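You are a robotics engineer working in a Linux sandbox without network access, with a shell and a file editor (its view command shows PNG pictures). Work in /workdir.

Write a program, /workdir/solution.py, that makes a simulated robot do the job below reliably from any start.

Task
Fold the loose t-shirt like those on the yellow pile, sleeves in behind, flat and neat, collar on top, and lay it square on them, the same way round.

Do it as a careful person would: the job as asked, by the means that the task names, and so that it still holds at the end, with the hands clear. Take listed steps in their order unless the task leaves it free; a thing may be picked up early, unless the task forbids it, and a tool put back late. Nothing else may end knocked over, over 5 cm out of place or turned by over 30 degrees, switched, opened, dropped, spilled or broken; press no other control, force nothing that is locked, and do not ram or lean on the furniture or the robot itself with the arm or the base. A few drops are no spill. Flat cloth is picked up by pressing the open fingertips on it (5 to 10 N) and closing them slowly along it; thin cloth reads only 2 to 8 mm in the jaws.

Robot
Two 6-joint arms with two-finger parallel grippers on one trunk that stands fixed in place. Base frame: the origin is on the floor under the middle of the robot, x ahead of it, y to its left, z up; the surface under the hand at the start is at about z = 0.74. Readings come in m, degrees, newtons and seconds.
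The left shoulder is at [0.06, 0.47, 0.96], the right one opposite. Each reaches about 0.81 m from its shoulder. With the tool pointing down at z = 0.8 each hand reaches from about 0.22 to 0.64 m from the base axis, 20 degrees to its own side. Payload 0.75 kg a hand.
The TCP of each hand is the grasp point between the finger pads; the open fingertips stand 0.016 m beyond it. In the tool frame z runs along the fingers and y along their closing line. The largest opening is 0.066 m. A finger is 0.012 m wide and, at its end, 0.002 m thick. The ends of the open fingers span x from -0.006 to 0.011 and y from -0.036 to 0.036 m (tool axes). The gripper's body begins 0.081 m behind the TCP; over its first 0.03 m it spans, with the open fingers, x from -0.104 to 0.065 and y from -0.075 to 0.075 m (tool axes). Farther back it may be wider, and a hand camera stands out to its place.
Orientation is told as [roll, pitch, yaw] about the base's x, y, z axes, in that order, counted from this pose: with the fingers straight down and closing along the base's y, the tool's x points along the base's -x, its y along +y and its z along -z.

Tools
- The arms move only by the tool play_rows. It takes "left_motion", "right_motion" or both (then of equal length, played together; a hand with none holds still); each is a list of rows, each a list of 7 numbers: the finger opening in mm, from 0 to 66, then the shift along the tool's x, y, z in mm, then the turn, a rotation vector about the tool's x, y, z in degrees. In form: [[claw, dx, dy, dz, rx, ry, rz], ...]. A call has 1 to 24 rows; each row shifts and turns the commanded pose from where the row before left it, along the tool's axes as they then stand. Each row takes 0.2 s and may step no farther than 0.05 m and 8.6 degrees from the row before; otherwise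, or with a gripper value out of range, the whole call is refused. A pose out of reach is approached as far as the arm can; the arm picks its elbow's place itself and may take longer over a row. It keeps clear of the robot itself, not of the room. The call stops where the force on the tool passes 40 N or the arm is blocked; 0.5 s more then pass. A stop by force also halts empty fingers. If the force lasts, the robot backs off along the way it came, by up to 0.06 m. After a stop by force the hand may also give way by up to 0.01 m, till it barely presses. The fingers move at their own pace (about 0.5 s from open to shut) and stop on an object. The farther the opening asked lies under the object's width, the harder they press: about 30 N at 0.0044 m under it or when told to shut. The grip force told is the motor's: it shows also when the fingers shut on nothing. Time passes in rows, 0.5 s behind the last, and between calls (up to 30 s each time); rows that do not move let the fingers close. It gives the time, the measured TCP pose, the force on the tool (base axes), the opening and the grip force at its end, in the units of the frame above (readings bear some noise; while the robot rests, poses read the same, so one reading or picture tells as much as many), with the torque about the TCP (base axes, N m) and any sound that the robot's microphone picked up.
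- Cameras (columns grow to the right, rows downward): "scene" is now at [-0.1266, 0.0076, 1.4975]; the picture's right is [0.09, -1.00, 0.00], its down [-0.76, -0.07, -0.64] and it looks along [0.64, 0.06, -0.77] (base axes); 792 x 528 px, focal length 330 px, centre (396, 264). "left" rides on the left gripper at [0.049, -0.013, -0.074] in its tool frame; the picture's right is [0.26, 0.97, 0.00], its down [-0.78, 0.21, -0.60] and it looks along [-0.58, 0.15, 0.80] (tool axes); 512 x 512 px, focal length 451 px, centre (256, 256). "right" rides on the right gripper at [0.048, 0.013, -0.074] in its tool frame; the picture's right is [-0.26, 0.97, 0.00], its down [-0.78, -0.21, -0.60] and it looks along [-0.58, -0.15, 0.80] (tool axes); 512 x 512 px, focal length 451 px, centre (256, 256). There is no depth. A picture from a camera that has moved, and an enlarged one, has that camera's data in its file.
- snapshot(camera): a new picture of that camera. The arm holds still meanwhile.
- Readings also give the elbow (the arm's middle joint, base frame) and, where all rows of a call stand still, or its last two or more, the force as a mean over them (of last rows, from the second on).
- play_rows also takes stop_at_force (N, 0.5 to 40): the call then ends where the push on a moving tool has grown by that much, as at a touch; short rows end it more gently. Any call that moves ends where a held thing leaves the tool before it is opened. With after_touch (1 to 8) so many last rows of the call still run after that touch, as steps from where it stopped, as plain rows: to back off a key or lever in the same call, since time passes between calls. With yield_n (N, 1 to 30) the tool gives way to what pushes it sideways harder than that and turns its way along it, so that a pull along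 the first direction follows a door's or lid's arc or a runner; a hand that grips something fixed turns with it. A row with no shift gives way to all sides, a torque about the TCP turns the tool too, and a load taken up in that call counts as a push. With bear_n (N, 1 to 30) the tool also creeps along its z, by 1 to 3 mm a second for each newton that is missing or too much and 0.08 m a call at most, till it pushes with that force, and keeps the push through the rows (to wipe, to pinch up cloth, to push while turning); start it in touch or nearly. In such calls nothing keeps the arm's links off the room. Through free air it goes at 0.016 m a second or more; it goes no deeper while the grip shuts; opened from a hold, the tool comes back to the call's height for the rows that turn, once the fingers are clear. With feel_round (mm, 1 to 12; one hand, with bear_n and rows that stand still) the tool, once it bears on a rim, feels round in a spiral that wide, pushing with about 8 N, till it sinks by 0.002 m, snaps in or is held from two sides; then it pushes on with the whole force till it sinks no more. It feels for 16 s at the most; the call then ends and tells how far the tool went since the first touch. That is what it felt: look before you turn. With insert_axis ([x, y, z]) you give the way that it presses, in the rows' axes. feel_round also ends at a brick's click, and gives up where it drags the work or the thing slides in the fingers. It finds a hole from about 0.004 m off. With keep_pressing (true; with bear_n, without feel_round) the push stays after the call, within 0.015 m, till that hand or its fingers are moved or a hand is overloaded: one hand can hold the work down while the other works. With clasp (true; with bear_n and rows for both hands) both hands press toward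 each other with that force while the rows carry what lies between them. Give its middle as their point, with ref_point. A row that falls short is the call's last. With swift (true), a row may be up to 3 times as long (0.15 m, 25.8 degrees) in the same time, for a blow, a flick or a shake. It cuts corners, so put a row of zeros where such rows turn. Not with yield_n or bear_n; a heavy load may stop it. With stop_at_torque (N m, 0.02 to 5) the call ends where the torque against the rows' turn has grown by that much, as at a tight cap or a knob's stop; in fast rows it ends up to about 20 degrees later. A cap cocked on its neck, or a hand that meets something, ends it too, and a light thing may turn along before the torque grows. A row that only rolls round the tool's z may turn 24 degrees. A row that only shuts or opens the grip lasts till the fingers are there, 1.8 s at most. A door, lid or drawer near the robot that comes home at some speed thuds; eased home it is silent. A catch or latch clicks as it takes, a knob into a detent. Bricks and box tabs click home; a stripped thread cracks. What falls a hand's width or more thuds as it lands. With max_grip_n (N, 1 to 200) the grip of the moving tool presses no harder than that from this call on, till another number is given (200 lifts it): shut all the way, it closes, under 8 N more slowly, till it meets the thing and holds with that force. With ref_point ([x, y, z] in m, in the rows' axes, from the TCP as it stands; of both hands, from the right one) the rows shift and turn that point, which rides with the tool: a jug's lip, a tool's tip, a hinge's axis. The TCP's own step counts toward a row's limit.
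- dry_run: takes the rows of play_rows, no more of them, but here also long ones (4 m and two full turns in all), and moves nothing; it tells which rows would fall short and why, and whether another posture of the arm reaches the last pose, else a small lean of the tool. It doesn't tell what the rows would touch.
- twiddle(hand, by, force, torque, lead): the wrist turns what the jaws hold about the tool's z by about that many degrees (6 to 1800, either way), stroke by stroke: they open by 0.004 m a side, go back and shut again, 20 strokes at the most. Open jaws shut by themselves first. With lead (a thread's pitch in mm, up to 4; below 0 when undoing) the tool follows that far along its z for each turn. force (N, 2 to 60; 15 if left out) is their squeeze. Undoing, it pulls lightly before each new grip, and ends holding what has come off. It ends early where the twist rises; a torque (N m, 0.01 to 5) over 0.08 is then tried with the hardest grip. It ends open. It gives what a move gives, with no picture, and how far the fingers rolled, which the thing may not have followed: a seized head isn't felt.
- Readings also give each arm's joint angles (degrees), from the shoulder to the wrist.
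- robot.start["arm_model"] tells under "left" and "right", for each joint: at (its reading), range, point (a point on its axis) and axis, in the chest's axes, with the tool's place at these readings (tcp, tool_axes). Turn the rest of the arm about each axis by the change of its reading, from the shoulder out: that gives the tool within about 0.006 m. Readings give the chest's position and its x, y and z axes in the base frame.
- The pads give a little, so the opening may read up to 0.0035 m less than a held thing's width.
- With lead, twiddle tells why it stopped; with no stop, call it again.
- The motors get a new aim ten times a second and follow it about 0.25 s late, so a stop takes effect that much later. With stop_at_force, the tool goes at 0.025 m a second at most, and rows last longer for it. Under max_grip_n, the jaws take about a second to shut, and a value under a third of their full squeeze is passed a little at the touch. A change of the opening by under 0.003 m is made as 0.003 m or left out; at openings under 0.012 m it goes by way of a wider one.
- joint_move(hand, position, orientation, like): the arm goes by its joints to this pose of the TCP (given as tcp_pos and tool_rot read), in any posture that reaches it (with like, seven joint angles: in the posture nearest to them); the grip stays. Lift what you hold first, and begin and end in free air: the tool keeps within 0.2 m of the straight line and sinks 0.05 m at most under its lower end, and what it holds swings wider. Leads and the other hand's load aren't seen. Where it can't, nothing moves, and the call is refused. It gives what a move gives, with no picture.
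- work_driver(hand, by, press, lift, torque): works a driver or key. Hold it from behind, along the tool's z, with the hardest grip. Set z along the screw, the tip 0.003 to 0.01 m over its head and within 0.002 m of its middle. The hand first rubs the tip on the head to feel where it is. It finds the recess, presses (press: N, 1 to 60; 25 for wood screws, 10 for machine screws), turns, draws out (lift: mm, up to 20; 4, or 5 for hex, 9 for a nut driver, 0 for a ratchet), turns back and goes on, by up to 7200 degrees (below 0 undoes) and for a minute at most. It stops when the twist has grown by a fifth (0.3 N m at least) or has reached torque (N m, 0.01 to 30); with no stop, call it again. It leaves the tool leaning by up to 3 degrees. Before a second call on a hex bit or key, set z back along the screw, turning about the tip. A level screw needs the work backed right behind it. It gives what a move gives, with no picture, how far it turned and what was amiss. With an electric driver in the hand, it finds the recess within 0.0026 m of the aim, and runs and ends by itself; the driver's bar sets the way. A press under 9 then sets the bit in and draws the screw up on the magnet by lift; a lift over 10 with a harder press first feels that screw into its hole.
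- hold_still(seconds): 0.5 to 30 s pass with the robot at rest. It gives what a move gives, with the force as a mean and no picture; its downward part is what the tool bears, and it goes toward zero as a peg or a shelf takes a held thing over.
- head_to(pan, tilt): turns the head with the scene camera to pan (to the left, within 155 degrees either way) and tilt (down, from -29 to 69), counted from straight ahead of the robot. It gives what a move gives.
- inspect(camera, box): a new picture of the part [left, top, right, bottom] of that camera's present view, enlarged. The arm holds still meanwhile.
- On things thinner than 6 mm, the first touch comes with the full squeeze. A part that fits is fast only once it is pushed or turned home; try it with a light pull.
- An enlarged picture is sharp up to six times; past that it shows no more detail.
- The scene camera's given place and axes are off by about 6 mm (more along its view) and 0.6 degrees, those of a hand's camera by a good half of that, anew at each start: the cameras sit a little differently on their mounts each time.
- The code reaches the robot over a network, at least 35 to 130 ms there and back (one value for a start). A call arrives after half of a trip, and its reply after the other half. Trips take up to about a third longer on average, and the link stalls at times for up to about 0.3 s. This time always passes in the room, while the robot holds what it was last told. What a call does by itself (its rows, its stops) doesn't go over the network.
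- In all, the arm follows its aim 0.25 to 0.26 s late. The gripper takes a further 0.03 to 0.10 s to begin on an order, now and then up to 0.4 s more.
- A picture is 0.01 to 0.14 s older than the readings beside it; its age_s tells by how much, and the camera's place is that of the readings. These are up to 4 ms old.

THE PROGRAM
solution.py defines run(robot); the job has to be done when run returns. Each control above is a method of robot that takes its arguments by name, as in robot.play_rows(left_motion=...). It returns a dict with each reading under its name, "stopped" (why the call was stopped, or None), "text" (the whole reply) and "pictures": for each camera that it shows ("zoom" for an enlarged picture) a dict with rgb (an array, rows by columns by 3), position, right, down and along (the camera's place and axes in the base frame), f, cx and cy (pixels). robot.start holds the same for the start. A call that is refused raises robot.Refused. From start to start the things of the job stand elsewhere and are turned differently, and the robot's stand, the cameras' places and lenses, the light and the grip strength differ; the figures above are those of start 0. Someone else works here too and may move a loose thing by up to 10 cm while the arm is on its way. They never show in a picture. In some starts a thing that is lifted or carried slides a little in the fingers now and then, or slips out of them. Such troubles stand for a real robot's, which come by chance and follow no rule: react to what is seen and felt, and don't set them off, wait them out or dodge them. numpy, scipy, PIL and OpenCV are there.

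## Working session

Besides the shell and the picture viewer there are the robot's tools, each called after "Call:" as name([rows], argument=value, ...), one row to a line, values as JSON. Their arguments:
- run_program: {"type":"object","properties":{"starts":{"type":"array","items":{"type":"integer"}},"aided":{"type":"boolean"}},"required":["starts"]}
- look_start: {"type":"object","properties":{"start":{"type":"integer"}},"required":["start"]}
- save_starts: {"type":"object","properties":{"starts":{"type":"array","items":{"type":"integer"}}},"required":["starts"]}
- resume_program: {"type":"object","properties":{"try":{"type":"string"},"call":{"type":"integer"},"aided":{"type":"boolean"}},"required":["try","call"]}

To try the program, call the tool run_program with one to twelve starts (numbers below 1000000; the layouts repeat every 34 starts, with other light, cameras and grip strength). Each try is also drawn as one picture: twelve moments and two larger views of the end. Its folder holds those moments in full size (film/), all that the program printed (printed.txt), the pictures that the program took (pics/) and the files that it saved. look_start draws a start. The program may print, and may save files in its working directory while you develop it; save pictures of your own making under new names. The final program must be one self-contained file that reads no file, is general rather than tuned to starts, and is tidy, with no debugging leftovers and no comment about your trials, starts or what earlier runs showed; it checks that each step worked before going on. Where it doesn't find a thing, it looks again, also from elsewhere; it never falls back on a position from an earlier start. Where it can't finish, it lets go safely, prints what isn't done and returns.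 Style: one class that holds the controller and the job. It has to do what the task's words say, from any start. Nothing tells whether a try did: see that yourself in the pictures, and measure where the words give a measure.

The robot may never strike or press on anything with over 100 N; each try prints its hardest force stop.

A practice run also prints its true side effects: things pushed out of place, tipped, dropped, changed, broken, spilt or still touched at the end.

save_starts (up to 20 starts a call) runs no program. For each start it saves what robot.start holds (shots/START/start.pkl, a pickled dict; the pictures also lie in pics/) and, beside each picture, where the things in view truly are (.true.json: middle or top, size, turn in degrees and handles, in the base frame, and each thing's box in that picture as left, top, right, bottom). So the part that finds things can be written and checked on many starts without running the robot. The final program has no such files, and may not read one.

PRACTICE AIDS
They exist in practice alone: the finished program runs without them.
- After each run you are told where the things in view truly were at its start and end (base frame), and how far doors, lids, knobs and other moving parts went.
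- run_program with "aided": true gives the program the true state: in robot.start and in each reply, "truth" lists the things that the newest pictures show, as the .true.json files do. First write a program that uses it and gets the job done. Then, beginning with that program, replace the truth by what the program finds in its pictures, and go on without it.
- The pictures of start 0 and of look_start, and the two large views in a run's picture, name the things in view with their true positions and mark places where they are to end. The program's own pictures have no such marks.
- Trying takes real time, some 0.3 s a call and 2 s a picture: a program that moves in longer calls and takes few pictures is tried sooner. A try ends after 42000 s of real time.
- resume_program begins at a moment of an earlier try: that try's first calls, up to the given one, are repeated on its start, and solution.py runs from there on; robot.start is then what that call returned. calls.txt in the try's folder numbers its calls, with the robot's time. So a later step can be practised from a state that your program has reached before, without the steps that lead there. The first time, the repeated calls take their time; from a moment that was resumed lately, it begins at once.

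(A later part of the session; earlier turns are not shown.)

Call:
run_program(starts=[8,9,10,11,12,13,14,15,16,17,18,19], aided=true)

```text
start 8: the program ran to its end; ended at 255 s after 166 calls; force stops 0; side effects: none; picture: runs/010_start8/film.png
truly, at the start (base frame, m): loose t-shirt middle [0.479, 0.049, 0.742], its own corners (two of the hem, then the upper outer ends) [[0.263, -0.137, 0.742], [0.234, 0.194, 0.742], [0.572, 0.31, 0.743], [0.616, -0.193, 0.743]], the middle of its top edge [0.681, 0.066, 0.742], 100% lying open; folded t-shirt middle [0.478, 0.449, 0.792], turned -75.0 degrees; folded t-shirt middle [0.484, 0.445, 0.771], turned -74.0 degrees; folded t-shirt middle [0.488, 0.455, 0.75], turned -77.0 degrees; earphone box middle [0.428, -0.442, 0.748], turned -95.0 degrees; watch strap box middle [0.328, -0.442, 0.748], turned -86.0 degrees
truly, at the end (base frame, m): loose t-shirt middle [0.459, 0.434, 0.814], its own corners (two of the hem, then the upper outer ends) [[0.529, 0.471, 0.821], [0.576, 0.42, 0.814], [0.474, 0.401, 0.817], [0.443, 0.471, 0.812]], the middle of its top edge [0.548, 0.46, 0.816], 29% lying open; folded t-shirt middle [0.474, 0.426, 0.792], turned -84.0 degrees; watch strap box middle [0.328, -0.442, 0.748], turned -86.0 degrees; folded t-shirt middle [0.481, 0.425, 0.771], turned -83.0 degrees; earphone box middle [0.428, -0.442, 0.748], turned -95.0 degrees; folded t-shirt middle [0.486, 0.429, 0.75], turned -85.0 degrees; kraft mailer left inner wall middle [0.343, -0.587, 0.741], turned to 0.0 degrees (shut 90.0, open 0.0)
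truly, parts that move: kraft mailer left inner wall turns from 90 (shut) to 0 (open) degrees: 0 at the start, 0 to 0 on the way, 0 at the end; kraft mailer left wall top turns from 90 (shut) to 0 (open) degrees: 0 at the start, 0 to 0 on the way, 0 at the end

start 9: the program ran to its end; ended at 46 s after 40 calls; force stops 0; side effects: none; picture: runs/010_start9/film.png
truly, at the start (base frame, m): loose t-shirt middle [0.479, 0.049, 0.742], its own corners (two of the hem, then the upper outer ends) [[0.263, -0.138, 0.742], [0.234, 0.194, 0.742], [0.572, 0.31, 0.743], [0.616, -0.193, 0.743]], the middle of its top edge [0.681, 0.066, 0.742], 100% lying open; folded t-shirt middle [0.433, 0.446, 0.792], turned -80.0 degrees; folded t-shirt middle [0.44, 0.445, 0.771], turned -79.0 degrees; folded t-shirt middle [0.444, 0.452, 0.75], turned -81.0 degrees
truly, at the end (base frame, m): loose t-shirt middle [0.558, 0.036, 0.746], its own corners (two of the hem, then the upper outer ends) [[0.692, -0.171, 0.742], [0.489, -0.175, 0.753], [0.626, 0.14, 0.752], [0.748, 0.079, 0.743]], the middle of its top edge [0.529, 0.227, 0.742], 66% lying open; folded t-shirt middle [0.433, 0.446, 0.792], turned -80.0 degrees; folded t-shirt middle [0.44, 0.445, 0.771], turned -79.0 degrees; watch strap box middle [0.328, -0.442, 0.748], turned -86.0 degrees; folded t-shirt middle [0.444, 0.452, 0.75], turned -81.0 degrees; earphone box middle [0.428, -0.442, 0.748], turned -95.0 degrees; kraft mailer left inner wall middle [0.343, -0.587, 0.741], turned to 0.0 degrees (shut 90.0, open 0.0); kraft mailer left wall top middle [0.343, -0.618, 0.741], turned to 0.0 degrees (shut 90.0, open 0.0)
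truly, parts that move: kraft mailer left inner wall turns from 90 (shut) to 0 (open) degrees: 0 at the start, 0 to 0 on the way, 0 at the end; kraft mailer left wall top turns from 90 (shut) to 0 (open) degrees: 0 at the start, 0 to 0 on the way, 0 at the end
Not done: the shirt is not folded and on its pile, as the shirt does not lie flat.

start 10: the program ran to its end; ended at 231 s after 164 calls; force stops 0; side effects: none; picture: runs/010_start10/film.png
truly, at the start (base frame, m): loose t-shirt middle [0.479, 0.049, 0.742], its own corners (two of the hem, then the upper outer ends) [[0.263, -0.138, 0.742], [0.234, 0.194, 0.742], [0.572, 0.31, 0.743], [0.616, -0.193, 0.743]], the middle of its top edge [0.681, 0.066, 0.742], 100% lying open; folded t-shirt middle [0.405, 0.447, 0.792], turned -65.0 degrees; folded t-shirt middle [0.411, 0.438, 0.771], turned -64.0 degrees; folded t-shirt middle [0.413, 0.447, 0.75], turned -67.0 degrees; watch strap box middle [0.328, -0.442, 0.748], turned -86.0 degrees
truly, at the end (base frame, m): loose t-shirt middle [0.403, 0.431, 0.814], its own corners (two of the hem, then the upper outer ends) [[0.478, 0.469, 0.816], [0.491, 0.436, 0.816], [0.445, 0.463, 0.812], [0.379, 0.521, 0.777]], the middle of its top edge [0.492, 0.486, 0.804], 28% lying open; folded t-shirt middle [0.412, 0.426, 0.792], turned -69.0 degrees; folded t-shirt middle [0.418, 0.418, 0.771], turned -68.0 degrees; watch strap box middle [0.328, -0.442, 0.748], turned -86.0 degrees; folded t-shirt middle [0.421, 0.428, 0.75], turned -70.0 degrees; earphone box middle [0.428, -0.442, 0.748], turned -95.0 degrees; kraft mailer left inner wall middle [0.343, -0.587, 0.741], turned to 0.0 degrees (shut 90.0, open 0.0); kraft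 mailer left wall top middle [0.343, -0.618, 0.741], turned to 0.0 degrees (shut 90.0, open 0.0)
truly, parts that move: kraft mailer left inner wall turns from 90 (shut) to 0 (open) degrees: 0 at the start, 0 to 0 on the way, 0 at the end; kraft mailer left wall top turns from 90 (shut) to 0 (open) degrees: 0 at the start, 0 to 0 on the way, 0 at the end

start 11: the program ran to its end; ended at 357 s after 225 calls; force stops 0; side effects: none; picture: runs/010_start11/film.png
truly, at the start (base frame, m): loose t-shirt middle [0.479, 0.049, 0.742], its own corners (two of the hem, then the upper outer ends) [[0.263, -0.137, 0.742], [0.234, 0.194, 0.742], [0.572, 0.31, 0.743], [0.616, -0.193, 0.743]], the middle of its top edge [0.681, 0.066, 0.742], 100% lying open; watch strap box middle [0.328, -0.442, 0.748], turned -86.0 degrees; earphone box middle [0.428, -0.442, 0.748], turned -95.0 degrees
truly, at the end (base frame, m): loose t-shirt middle [0.457, 0.498, 0.816], its own corners (two of the hem, then the upper outer ends) [[0.554, 0.493, 0.812], [0.562, 0.464, 0.814], [0.508, 0.527, 0.814], [0.402, 0.524, 0.814]], the middle of its top edge [0.55, 0.514, 0.814], 29% lying open; folded t-shirt middle [0.472, 0.498, 0.792], turned -94.0 degrees; watch strap box middle [0.328, -0.442, 0.748], turned -86.0 degrees; folded t-shirt middle [0.474, 0.488, 0.771], turned -93.0 degrees; earphone box middle [0.428, -0.442, 0.748], turned -95.0 degrees; folded t-shirt middle [0.48, 0.492, 0.75], turned -96.0 degrees; kraft mailer left inner wall middle [0.343, -0.587, 0.741], turned to 0.0 degrees (shut 90.0, open 0.0)
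truly, parts that move: kraft mailer left inner wall turns from 90 (shut) to 0 (open) degrees: 0 at the start, 0 to 0 on the way, 0 at the end; kraft mailer left wall top turns from 90 (shut) to 0 (open) degrees: 0 at the start, 0 to 0 on the way, 0 at the end

start 12: the program ran to its end; ended at 250 s after 146 calls; force stops 0; side effects: none; picture: runs/010_start12/film.png
truly, at the start (base frame, m): loose t-shirt middle [0.479, 0.049, 0.742], its own corners (two of the hem, then the upper outer ends) [[0.263, -0.138, 0.742], [0.234, 0.194, 0.742], [0.572, 0.31, 0.743], [0.616, -0.193, 0.743]], the middle of its top edge [0.681, 0.066, 0.742], 100% lying open; watch strap box middle [0.328, -0.442, 0.748], turned -86.0 degrees; earphone box middle [0.428, -0.442, 0.748], turned -95.0 degrees
truly, at the end (base frame, m): loose t-shirt middle [0.479, 0.5, 0.815], its own corners (two of the hem, then the upper outer ends) [[0.571, 0.508, 0.811], [0.566, 0.465, 0.816], [0.543, 0.516, 0.815], [0.429, 0.526, 0.812]], the middle of its top edge [0.583, 0.507, 0.811], 28% lying open; watch strap box middle [0.328, -0.442, 0.748], turned -86.0 degrees; folded t-shirt middle [0.488, 0.508, 0.792], turned -91.0 degrees; earphone box middle [0.428, -0.442, 0.748], turned -95.0 degrees; folded t-shirt middle [0.509, 0.501, 0.771], turned -88.0 degrees; folded t-shirt middle [0.512, 0.505, 0.75], turned -91.0 degrees; kraft mailer left inner wall middle [0.343, -0.587, 0.741], turned to 0.0 degrees (shut 90.0, open 0.0)
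truly, parts that move: kraft mailer left inner wall turns from 90 (shut) to 0 (open) degrees: 0 at the start, 0 to 0 on the way, 0 at the end; kraft mailer left wall top turns from 90 (shut) to 0 (open) degrees: 0 at the start, 0 to 0 on the way, 0 at the end

start 13: the program ran to its end; ended at 314 s after 246 calls; force stops 0; side effects: none; picture: runs/010_start13/film.png
truly, at the start (base frame, m): loose t-shirt middle [0.479, 0.049, 0.742], its own corners (two of the hem, then the upper outer ends) [[0.263, -0.138, 0.742], [0.234, 0.194, 0.742], [0.572, 0.31, 0.743], [0.616, -0.193, 0.743]], the middle of its top edge [0.681, 0.066, 0.742], 100% lying open; folded t-shirt middle [0.435, 0.473, 0.792], turned -89.0 degrees; folded t-shirt middle [0.441, 0.468, 0.771], turned -88.0 degrees; folded t-shirt middle [0.444, 0.472, 0.75], turned -91.0 degrees; watch strap box middle [0.328, -0.442, 0.748], turned -86.0 degrees; earphone box middle [0.428, -0.442, 0.748], turned -95.0 degrees
truly, at the end (base frame, m): loose t-shirt middle [0.418, 0.463, 0.815], its own corners (two of the hem, then the upper outer ends) [[0.509, 0.464, 0.811], [0.499, 0.429, 0.818], [0.474, 0.491, 0.812], [0.41, 0.54, 0.814]], the middle of its top edge [0.524, 0.457, 0.805], 28% lying open; folded t-shirt middle [0.417, 0.462, 0.792], turned -94.0 degrees; folded t-shirt middle [0.438, 0.454, 0.771], turned -91.0 degrees; watch strap box middle [0.328, -0.442, 0.748], turned -86.0 degrees; folded t-shirt middle [0.443, 0.458, 0.75], turned -93.0 degrees; earphone box middle [0.428, -0.442, 0.748], turned -95.0 degrees; kraft mailer left inner wall middle [0.343, -0.587, 0.741], turned to 0.0 degrees (shut 90.0, open 0.0); kraft mailer left wall top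 middle [0.343, -0.618, 0.741], turned to 0.0 degrees (shut 90.0, open 0.0)
truly, parts that move: kraft mailer left inner wall turns from 90 (shut) to 0 (open) degrees: 0 at the start, 0 to 0 on the way, 0 at the end; kraft mailer left wall top turns from 90 (shut) to 0 (open) degrees: 0 at the start, 0 to 0 on the way, 0 at the end

start 14: the program ran to its end; ended at 65 s after 46 calls; force stops 0; side effects: none; picture: runs/010_start14/film.png
truly, at the start (base frame, m): loose t-shirt middle [0.479, 0.049, 0.742], its own corners (two of the hem, then the upper outer ends) [[0.263, -0.138, 0.742], [0.234, 0.194, 0.742], [0.572, 0.31, 0.743], [0.616, -0.193, 0.743]], the middle of its top edge [0.681, 0.066, 0.742], 100% lying open; folded t-shirt middle [0.424, 0.467, 0.792], turned -88.0 degrees; folded t-shirt middle [0.43, 0.462, 0.771], turned -87.0 degrees; folded t-shirt middle [0.435, 0.466, 0.75], turned -90.0 degrees
truly, at the end (base frame, m): loose t-shirt middle [0.534, 0.028, 0.745], its own corners (two of the hem, then the upper outer ends) [[0.679, -0.188, 0.742], [0.488, -0.182, 0.758], [0.55, 0.151, 0.754], [0.746, 0.094, 0.742]], the middle of its top edge [0.51, 0.22, 0.742], 74% lying open; folded t-shirt middle [0.424, 0.467, 0.792], turned -88.0 degrees; folded t-shirt middle [0.43, 0.462, 0.771], turned -87.0 degrees; watch strap box middle [0.328, -0.442, 0.748], turned -86.0 degrees; folded t-shirt middle [0.435, 0.466, 0.75], turned -90.0 degrees; earphone box middle [0.428, -0.442, 0.748], turned -95.0 degrees; kraft mailer left inner wall middle [0.343, -0.587, 0.741], turned to 0.0 degrees (shut 90.0, open 0.0); kraft mailer left wall top middle [0.343, -0.618, 0.741], turned to 0.0 degrees (shut 90.0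, open 0.0)
truly, parts that move: kraft mailer left inner wall turns from 90 (shut) to 0 (open) degrees: 0 at the start, 0 to 0 on the way, 0 at the end; kraft mailer left wall top turns from 90 (shut) to 0 (open) degrees: 0 at the start, 0 to 0 on the way, 0 at the end
Not done: the shirt is not folded and on its pile, as the shirt does not lie flat.

start 15: the program ran to its end; ended at 282 s after 201 calls; force stops 0; side effects: none; picture: runs/010_start15/film.png
truly, at the start (base frame, m): loose t-shirt middle [0.479, 0.049, 0.742], its own corners (two of the hem, then the upper outer ends) [[0.263, -0.137, 0.742], [0.234, 0.194, 0.742], [0.572, 0.31, 0.743], [0.616, -0.193, 0.743]], the middle of its top edge [0.681, 0.066, 0.742], 100% lying open; folded t-shirt middle [0.396, 0.439, 0.792], turned -75.0 degrees; folded t-shirt middle [0.402, 0.436, 0.771], turned -74.0 degrees; folded t-shirt middle [0.406, 0.445, 0.75], turned -76.0 degrees
truly, at the end (base frame, m): loose t-shirt middle [0.388, 0.426, 0.814], its own corners (two of the hem, then the upper outer ends) [[0.467, 0.456, 0.811], [0.495, 0.404, 0.811], [0.39, 0.399, 0.808], [0.434, 0.491, 0.817]], the middle of its top edge [0.48, 0.461, 0.818], 29% lying open; folded t-shirt middle [0.401, 0.415, 0.792], turned -79.0 degrees; folded t-shirt middle [0.407, 0.413, 0.771], turned -78.0 degrees; watch strap box middle [0.328, -0.442, 0.748], turned -86.0 degrees; folded t-shirt middle [0.411, 0.42, 0.75], turned -81.0 degrees; earphone box middle [0.428, -0.442, 0.748], turned -95.0 degrees; kraft mailer left inner wall middle [0.343, -0.587, 0.741], turned to 0.0 degrees (shut 90.0, open 0.0); kraft mailer left wall top middle [0.343, -0.618, 0.741], turned to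 0.0 degrees (shut 90.0, open 0.0)
truly, parts that move: kraft mailer left inner wall turns from 90 (shut) to 0 (open) degrees: 0 at the start, 0 to 0 on the way, 0 at the end; kraft mailer left wall top turns from 90 (shut) to 0 (open) degrees: 0 at the start, 0 to 0 on the way, 0 at the end

start 16: the program ran to its end; ended at 227 s after 167 calls; force stops 1, the hardest at 40 N; side effects: none; picture: runs/010_start16/film.png
truly, at the start (base frame, m): loose t-shirt middle [0.479, 0.049, 0.742], its own corners (two of the hem, then the upper outer ends) [[0.263, -0.138, 0.742], [0.234, 0.194, 0.742], [0.572, 0.31, 0.743], [0.616, -0.193, 0.743]], the middle of its top edge [0.681, 0.066, 0.742], 100% lying open; folded t-shirt middle [0.48, 0.451, 0.792], turned -77.0 degrees; folded t-shirt middle [0.487, 0.449, 0.771], turned -76.0 degrees; folded t-shirt middle [0.491, 0.457, 0.75], turned -78.0 degrees; watch strap box middle [0.328, -0.442, 0.748], turned -86.0 degrees; earphone box middle [0.428, -0.442, 0.748], turned -95.0 degrees
truly, at the end (base frame, m): loose t-shirt middle [0.473, 0.43, 0.811], its own corners (two of the hem, then the upper outer ends) [[0.576, 0.448, 0.808], [0.562, 0.397, 0.815], [0.549, 0.427, 0.809], [0.363, 0.509, 0.778]], the middle of its top edge [0.573, 0.476, 0.81], 30% lying open; folded t-shirt middle [0.459, 0.429, 0.792], turned -77.0 degrees; watch strap box middle [0.328, -0.442, 0.748], turned -86.0 degrees; earphone box middle [0.428, -0.442, 0.748], turned -95.0 degrees; folded t-shirt middle [0.487, 0.431, 0.771], turned -74.0 degrees; folded t-shirt middle [0.491, 0.44, 0.75], turned -77.0 degrees; kraft mailer left inner wall middle [0.343, -0.587, 0.741], turned to 0.0 degrees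 (shut 90.0, open 0.0); kraft mailer left wall top middle [0.343, -0.618, 0.741], turned to 0.0 degrees (shut 90.0, open 0.0)
truly, parts that move: kraft mailer left inner wall turns from 90 (shut) to 0 (open) degrees: 0 at the start, 0 to 0 on the way, 0 at the end; kraft mailer left wall top turns from 90 (shut) to 0 (open) degrees: 0 at the start, 0 to 0 on the way, 0 at the end

start 17: the program ran to its end; ended at 298 s after 218 calls; force stops 1, the hardest at 46 N; side effects: none; picture: runs/010_start17/film.png
truly, at the start (base frame, m): loose t-shirt middle [0.479, 0.049, 0.742], its own corners (two of the hem, then the upper outer ends) [[0.263, -0.138, 0.742], [0.234, 0.194, 0.742], [0.572, 0.31, 0.743], [0.616, -0.193, 0.743]], the middle of its top edge [0.681, 0.066, 0.742], 100% lying open; folded t-shirt middle [0.386, 0.476, 0.792], turned -89.0 degrees; folded t-shirt middle [0.393, 0.47, 0.771], turned -88.0 degrees; folded t-shirt middle [0.395, 0.475, 0.75], turned -91.0 degrees
truly, at the end (base frame, m): loose t-shirt middle [0.357, 0.459, 0.814], its own corners (two of the hem, then the upper outer ends) [[0.468, 0.471, 0.82], [0.462, 0.413, 0.812], [0.398, 0.487, 0.811], [0.305, 0.502, 0.815]], the middle of its top edge [0.457, 0.479, 0.818], 28% lying open; folded t-shirt middle [0.385, 0.458, 0.792], turned -90.0 degrees; folded t-shirt middle [0.392, 0.453, 0.771], turned -88.0 degrees; folded t-shirt middle [0.394, 0.458, 0.75], turned -91.0 degrees; watch strap box middle [0.328, -0.442, 0.748], turned -86.0 degrees; earphone box middle [0.428, -0.442, 0.748], turned -95.0 degrees; kraft mailer left inner wall middle [0.343, -0.587, 0.741], turned to 0.0 degrees (shut 90.0, open 0.0)
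truly, parts that move: kraft mailer left inner wall turns from 90 (shut) to 0 (open) degrees: 0 at the start, 0 to 0 on the way, 0 at the end; kraft mailer left wall top turns from 90 (shut) to 0 (open) degrees: 0 at the start, 0 to 0 on the way, 0 at the end

start 18: the program ran to its end; ended at 259 s after 170 calls; force stops 0; side effects: none; picture: runs/010_start18/film.png
truly, at the start (base frame, m): loose t-shirt middle [0.479, 0.049, 0.742], its own corners (two of the hem, then the upper outer ends) [[0.263, -0.137, 0.742], [0.234, 0.194, 0.742], [0.572, 0.31, 0.743], [0.616, -0.193, 0.743]], the middle of its top edge [0.681, 0.066, 0.742], 100% lying open; folded t-shirt middle [0.41, 0.449, 0.792], turned -107.0 degrees; folded t-shirt middle [0.411, 0.438, 0.771], turned -106.0 degrees; folded t-shirt middle [0.417, 0.444, 0.75], turned -108.0 degrees; watch strap box middle [0.328, -0.442, 0.748], turned -86.0 degrees; earphone box middle [0.428, -0.442, 0.748], turned -95.0 degrees
truly, at the end (base frame, m): loose t-shirt middle [0.393, 0.435, 0.814], its own corners (two of the hem, then the upper outer ends) [[0.463, 0.443, 0.816], [0.45, 0.374, 0.812], [0.456, 0.452, 0.819], [0.453, 0.404, 0.807]], the middle of its top edge [0.503, 0.405, 0.804], 29% lying open; folded t-shirt middle [0.406, 0.435, 0.792], turned -105.0 degrees; folded t-shirt middle [0.406, 0.422, 0.771], turned -104.0 degrees; folded t-shirt middle [0.413, 0.429, 0.75], turned -106.0 degrees; watch strap box middle [0.328, -0.442, 0.748], turned -86.0 degrees; earphone box middle [0.428, -0.442, 0.748], turned -95.0 degrees; kraft mailer left inner wall middle [0.343, -0.587, 0.741], turned to 0.0 degrees (shut 90.0, open 0.0); kraft mailer left wall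 top middle [0.343, -0.618, 0.741], turned to 0.0 degrees (shut 90.0, open 0.0)
truly, parts that move: kraft mailer left inner wall turns from 90 (shut) to 0 (open) degrees: 0 at the start, 0 to 0 on the way, 0 at the end; kraft mailer left wall top turns from 90 (shut) to 0 (open) degrees: 0 at the start, 0 to 0 on the way, 0 at the end

start 19: the program ran to its end; ended at 239 s after 173 calls; force stops 0; side effects: none; picture: runs/010_start19/film.png
truly, at the start (base frame, m): loose t-shirt middle [0.479, 0.049, 0.742], its own corners (two of the hem, then the upper outer ends) [[0.263, -0.138, 0.742], [0.234, 0.194, 0.742], [0.572, 0.31, 0.743], [0.616, -0.193, 0.743]], the middle of its top edge [0.681, 0.066, 0.742], 100% lying open; folded t-shirt middle [0.501, 0.451, 0.792], turned -68.0 degrees; folded t-shirt middle [0.507, 0.443, 0.771], turned -67.0 degrees; folded t-shirt middle [0.51, 0.453, 0.75], turned -69.0 degrees; watch strap box middle [0.328, -0.442, 0.748], turned -86.0 degrees; earphone box middle [0.428, -0.442, 0.748], turned -95.0 degrees
truly, at the end (base frame, m): loose t-shirt middle [0.488, 0.444, 0.815], its own corners (two of the hem, then the upper outer ends) [[0.575, 0.473, 0.812], [0.572, 0.445, 0.815], [0.511, 0.527, 0.821], [0.488, 0.504, 0.81]], the middle of its top edge [0.586, 0.482, 0.808], 26% lying open; watch strap box middle [0.328, -0.442, 0.748], turned -86.0 degrees; folded t-shirt middle [0.483, 0.432, 0.792], turned -70.0 degrees; earphone box middle [0.428, -0.442, 0.748], turned -95.0 degrees; folded t-shirt middle [0.497, 0.427, 0.771], turned -68.0 degrees; folded t-shirt middle [0.5, 0.437, 0.75], turned -70.0 degrees; kraft mailer left inner wall middle [0.343, -0.587,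 0.741], turned to 0.0 degrees (shut 90.0, open 0.0); kraft mailer left wall top middle [0.343, -0.618, 0.741], turned to 0.0 degrees (shut 90.0, open 0.0)
truly, parts that move: kraft mailer left inner wall turns from 90 (shut) to 0 (open) degrees: 0 at the start, 0 to 0 on the way, 0 at the end; kraft mailer left wall top turns from 90 (shut) to 0 (open) degrees: 0 at the start, 0 to 0 on the way, 0 at the end
```

```bash
cd /workdir/dev; wc -l core.py job.py devlog.py; cat core.py
```

```text
  295 core.py
  564 job.py
   40 devlog.py
  899 total
"""Fold the loose t-shirt and lay it on the pile of folded ones."""
from dataclasses import dataclass
from itertools import permutations

import cv2
import numpy as np
from scipy.optimize import least_squares
from scipy.spatial import cKDTree
from scipy.spatial.transform import Rotation

HANDS = ("left", "right")
SIDE = {"left": 1, "right": -1}
SHOULDER = {"left": np.array([0.06, 0.47, 0.96]), "right": np.array([0.06, -0.47, 0.96])}
UP = np.array([0.0, 0.0, 1.0])
DOWNWARD = np.diag([-1.0, 1.0, -1.0])   # tool axes with the fingers straight down
TIP = np.array([0.004, 0.0, 0.016])     # the fingertips' middle, in tool axes
TABLE = 0.741


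# Geometry. A frame is (x, y, yaw) on the table; in it, u runs along the yaw and v to its left.

def heading(deg):
    return np.array([np.cos(np.radians(deg)), np.sin(np.radians(deg)), 0.0])


def spin(deg):
    c, s, _ = heading(deg)
    return np.array([[c, -s], [s, c]])


def unit(v):
    return v / np.linalg.norm(v)


def flat(p, height=0.0):
    return np.array([p[0], p[1], TABLE + height])


def place(frame, u, v, height=0.0):
    return flat(np.asarray(frame[:2]) + spin(frame[2]) @ [u, v], height)


def local(frame, points):
    return (np.asarray(points)[..., :2] - frame[:2]) @ spin(frame[2])


def curve(start, via, end, share):
    return (1 - share) ** 2 * start + 2 * share * (1 - share) * via + share ** 2 * end


def turn(axis, deg):
    return Rotation.from_rotvec(unit(np.asarray(axis, float)) * np.radians(deg)).as_matrix()


def twist(a, b):
    """The rotation vector, in a's axes, that takes orientation a to b."""
    return Rotation.from_matrix(a.T @ b).as_rotvec()


def blend(a, b, share):
    return a @ Rotation.from_rotvec(twist(a, b) * share).as_matrix()


def tool(yaw, lean=0.0):
    """Fingers down, closing across the yaw and leaning so that they point along it."""
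    return turn(UP, yaw) @ turn([0, 1, 0], -lean) @ DOWNWARD


def away(hand, point):
    return unit(flat(point) - flat(SHOULDER[hand]))


def reaches(hand, tip, axes):
    wrist = tip - axes @ TIP - 0.2 * axes[:, 2] - SHOULDER[hand]
    out, up = np.hypot(*wrist[:2]), wrist[2]
    if up > 0.156 * out:
        return np.hypot(out, up) < 0.595
    return out < 0.3 or np.hypot(out - 0.302, up - 0.047) < 0.293


def within_reach(hand, tip, axes):
    """The pose, leaned away from the shoulder as far as it takes to reach it, or else drawn in."""
    hinge = np.cross(tip - SHOULDER[hand], UP)
    while not reaches(hand, tip, axes) and -axes[2, 2] > np.cos(np.radians(57)):
        axes = turn(hinge, 1) @ axes
    tries = (tip - back * away(hand, tip) for back in np.arange(0, 0.15, 0.003))
    return next((t for t in tries if reaches(hand, t, axes)), tip), axes


def level(hand, tip, yaw, least=0):
    """Like leaned, but with both fingertips kept at one height."""
    way = np.sign((tip - SHOULDER[hand]) @ heading(yaw))
    tries = [tool(yaw, way * deg) for deg in range(least, 48)]
    return next((t for t in tries if reaches(hand, tip + 0.014 * away(hand, tip), t)), tries[-1])


# Pictures

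def project(pic, points):
    d = np.asarray(points, float) - pic["position"]
    uv = np.stack([d @ pic["right"], d @ pic["down"]], -1) / (d @ pic["along"])[..., None]
    return pic["f"] * uv + [pic["cx"], pic["cy"]]


def ground(pic, uv, z):
    uv = (np.asarray(uv, float) - [pic["cx"], pic["cy"]]) / pic["f"]
    ray = pic["along"] + uv[..., :1] * pic["right"] + uv[..., 1:] * pic["down"]
    return pic["position"] + ray * (z - pic["position"][2]) / np.minimum(ray[..., 2:], -1e-3)


def colours(rgb):
    """Masks of yellow cloth and of the green table."""
    r, g, b = cv2.split(cv2.GaussianBlur(rgb.astype(np.float32), (0, 0), 1.0) + 1)
    yellow = (b < 0.52 * r) & (b < 0.68 * g) & (g > 0.55 * r) & (g < 0.97 * r)
    green = (g > 1.12 * r) & (g > 0.95 * b)
    lit = np.maximum(r, g)
    bright = np.percentile(lit[yellow | green], 70) if (yellow | green).any() else 255
    return yellow & (lit > 0.4 * bright), green & (lit > 0.25 * bright)


def border(pic, z):
    """Points where cloth meets bare table, on the plane at height z."""
    k = np.ones((3, 3), np.uint8)
    yellow, green = (cv2.morphologyEx(m.astype(np.uint8), cv2.MORPH_OPEN, k, iterations=2)
                     for m in colours(pic["rgb"]))
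    v, u = np.nonzero((yellow - cv2.erode(yellow, k)) & cv2.dilate(green, k, iterations=6))
    points = ground(pic, np.stack([u, v], -1), z)[:, :2]
    return points[np.unique(np.round(points / 0.002), axis=0, return_index=True)[1]]


def outlines(pic, without=None, cell=0.002):
    """The silhouettes of the yellow things on the table, the largest first; a known one can be left out."""
    origin = np.array([0.14, -0.5])
    x, y = np.meshgrid(np.arange(origin[0], 0.9, cell), np.arange(origin[1], 0.8, cell))
    uv = project(pic, np.stack([x, y, np.full_like(x, TABLE)], -1)).astype(np.float32)
    mask = cv2.remap(colours(pic["rgb"])[0].astype(np.float32), uv[..., 0], uv[..., 1], cv2.INTER_LINEAR)
    mask = cv2.morphologyEx((mask > 0.5).astype(np.uint8), cv2.MORPH_CLOSE, np.ones((3, 3), np.uint8))
    if without is not None:
        for thickness in (cv2.FILLED, 5):
            cv2.drawContours(mask, [np.round((without - origin) / cell).astype(np.int32)], 0, 0, thickness)
    found = [c[:, 0] * cell + origin for c in cv2.findContours(mask, cv2.RETR_EXTERNAL, cv2.CHAIN_APPROX_NONE)[0]]
    return sorted((c for c in found if area(c) > 0.015), key=area, reverse=True)


def find_print(pic, centre, z, cell=0.002):
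    """The middle of the print on a shirt's front near this place, or None."""
    steps = np.arange(-0.09, 0.09, cell)
    x, y = np.meshgrid(centre[0] + steps, centre[1] + steps)
    uv = project(pic, np.stack([x, y, np.full_like(x, z)], -1)).astype(np.float32)
    rgb = cv2.remap(pic["rgb"], uv[..., 0], uv[..., 1], cv2.INTER_LINEAR)
    yellow, green = colours(rgb)
    if yellow.mean() < 0.3:
        return None
    ink = ~yellow & ~green & (rgb.max(2) > 0.75 * np.median(rgb.max(2)[yellow]))
    ink = cv2.morphologyEx(ink.astype(np.uint8), cv2.MORPH_OPEN, np.ones((3, 3), np.uint8))
    _, _, stats, middles = cv2.connectedComponentsWithStats(ink)
    sizes = stats[1:, cv2.CC_STAT_AREA] * cell ** 2
    if not len(sizes) or not 0.0005 < sizes.max() < 0.006:
        return None
    return centre[:2] + steps[0] + middles[1 + sizes.argmax()] * cell


def area(outline):
    return cv2.contourArea(outline.astype(np.float32))


def centroid(outline):
    m = cv2.moments(outline.astype(np.float32) * 1000)
    return np.array([m["m10"], m["m01"]]) / m["m00"] / 1000


def distances(points, others):
    return cKDTree(others).query(points)[0]


def measure_shirt(outline):
    """The frame (hem's middle, toward the collar) and the measures of a shirt that lies open."""
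    middle = centroid(outline)
    tree = cKDTree(outline - middle)

    def lopsided(yaw):
        mirrored = ((outline[::3] - middle) @ spin(yaw) * [1, -1]) @ spin(yaw).T
        return np.minimum(tree.query(mirrored)[0], 0.03).mean()

    yaw = min(np.arange(0, 180, 2.0), key=lopsided)
    yaw = min(np.arange(yaw - 2, yaw + 2, 0.25), key=lopsided)
    uv = (outline - middle) @ spin(yaw)
    if uv[np.argmax(np.abs(uv[:, 1])), 0] < 0:
        yaw, uv = yaw - 180, -uv
    hem = np.median(uv[(uv[:, 0] < 0) & (np.abs(uv[:, 1]) < 0.1), 0])
    uv = uv - [hem, 0]
    length = uv[:, 0].max()
    half = np.median(np.abs(uv[np.abs(uv[:, 0] / length - 0.28) < 0.18, 1]))
    cuff = np.mean([uv[np.argmax(s * uv[:, 1] + 0.25 * uv[:, 0])] * [1, s] for s in (1, -1)], 0)
    frame = np.r_[middle + spin(yaw) @ [hem, 0], yaw]
    return frame, dict(outline=uv, length=length, half=half, cuff=cuff, lopsided=lopsided(yaw))


def register(model, points, about, span, swing=6.0, tol=0.004):
    """The shift and the turn about a point that lay the model on the points, and the gaps that are left."""
    tree, seen = cKDTree(model - about), points - about

    def gaps(x):
        return tree.query((seen - x[:2]) @ spin(x[2]))[0]

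    def cost(x):
        return np.minimum(gaps(x), 2 * tol).mean()

    grid = np.arange(-span, span + 1e-6, 0.004)
    starts = (np.array([x, y, a]) for x in grid for y in grid for a in np.arange(-swing, swing + 0.1, 6.0))
    best = min(starts, key=lambda x: cost(x) + 0.01 * np.hypot(*x[:2]))
    steps = np.array([[3, 0, 0], [0, 3, 0], [0, 0, 3000], [2, 2, 0], [2, -2, 0]]) / 1000
    for scale in (1, 0.5, 0.25, 0.12):
        for _ in range(10):
            better = min([best, *(best + scale * steps), *(best - scale * steps)], key=cost)
            if better is best:
                break
            best = better
    return best[:2], best[2], gaps(best)


def fit_line(a, b):
    line = np.array([0.0, np.median(b)])
    for tol in (0.03, 0.015, 0.008, 0.004):
        line = np.polyfit(a, b, 1, w=1 / (1 + ((b - np.polyval(line, a)) / tol) ** 2))
    return line


def fit_corners(outline, yaw):
    """Corners (back left, back right, front right, front left) and yaw of a four-sided outline."""
    middle = centroid(outline)
    for _ in range(2):
        uv = (outline - middle) @ spin(yaw)
        low, high = np.percentile(uv, [4, 96], axis=0)
        n = (2 * uv - low - high) / (high - low)
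        sides = [fit_line(*uv[(s * n[:, 1] > 0.3) & (np.abs(n[:, 0]) < 0.78)].T) for s in (1, -1)]
        ends = [fit_line(*uv[(s * n[:, 0] > 0.3) & (np.abs(n[:, 1]) < 0.7)].T[::-1]) for s in (-1, 1)]
        corners = []
        for side, end in ((sides[0], ends[0]), (sides[1], ends[0]), (sides[1], ends[1]), (sides[0], ends[1])):
            u = (end[0] * side[1] + end[1]) / (1 - end[0] * side[0])
            corners.append(middle + spin(yaw) @ [u, np.polyval(side, u)])
        yaw += np.degrees(np.arctan((sides[0][0] + sides[1][0]) / 2))
    return np.array(corners), yaw


def box_gaps(eye, outline, frame, size):
    """How far the outline's points lie outside the silhouette of a box on the table."""
    length, width, height = size
    foot = np.array([place(frame, u * length, v * width)[:2] for u in (-0.5, 0.5) for v in (-0.5, 0.5)])
    top = eye[:2] + (foot - eye[:2]) * (eye[2] - TABLE) / (eye[2] - TABLE - height)
    points = np.vstack([foot, top])
    hull = points[cv2.convexHull(points.astype(np.float32), returnPoints=False)[:, 0]]
    edges = np.roll(hull, -1, 0) - hull
    normals = edges[:, ::-1] * [1, -1] / np.linalg.norm(edges, axis=1)[:, None]
    return (outline @ normals.T - (hull * normals).sum(1)).max(1)


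def fit_box(eye, outline, size=None):
    """The frame and size of the box whose silhouette on the table is this outline, and the misfit."""
    middle = centroid(outline)
    guess = np.array([0.19, 0.17, 0.063] if size is None else size)
    trust = 4.0 if size is None else 30.0

    def misfit(x):
        return np.r_[box_gaps(eye, outline[::2], x[:3] * [1, 1, 300], x[3:]), (x[3:] - guess) * trust]

    fits = [least_squares(misfit, np.r_[middle, yaw / 300, guess], loss="soft_l1", f_scale=0.003)
            for yaw in (-60, -20, 20, 60)]
    best = min(fits, key=lambda fit: fit.cost)
    (x, y, yaw), size = best.x[:3] * [1, 1, 300], best.x[3:]
    if size[0] < size[1]:
        yaw, size = yaw + 90, size[[1, 0, 2]]
    return np.array([x, y, (yaw + 90) % 180 - 90]), size, np.abs(best.fun).mean()


def mount_error(pic, tip, axes, gap):
    """How far right and down a hand camera sits off its stated place, by where the fingertips show."""
    r, g, b = cv2.split(cv2.GaussianBlur(pic["rgb"].astype(np.float32), (0, 0), 1.2))
    tint = np.maximum(r, g) - np.minimum(r, b)
    corners = np.array([tip + axes @ [0.007, s * gap / 2, 0.0] for s in (-1, 1)])
    offsets = []
    for uv, way in zip(project(pic, corners), ([0.6, -0.8], [-0.6, -0.8])):
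        left, top = np.maximum(uv.astype(int) - 45, 0)
        patch = tint[top:top + 90, left:left + 90]
        if not patch.size:
            return None
        low, middle, high = np.percentile(patch, [2, 45, 80])
        finger = (patch < low + 0.4 * (high - low)).astype(np.uint8)
        finger = np.argwhere(cv2.morphologyEx(finger, cv2.MORPH_OPEN, np.ones((3, 3), np.uint8)))[:, ::-1]
        if len(finger) < 50 or middle < low + 0.6 * (high - low):
            return None
        offsets.append(finger[np.argmax(finger @ way)] + [left, top] - uv)
    if np.linalg.norm(offsets[0] - offsets[1]) > 20 or np.abs(offsets).max() > 43:
        return None
    return -np.mean(offsets, 0) * ((tip - pic["position"]) @ pic["along"]) / pic["f"]
```

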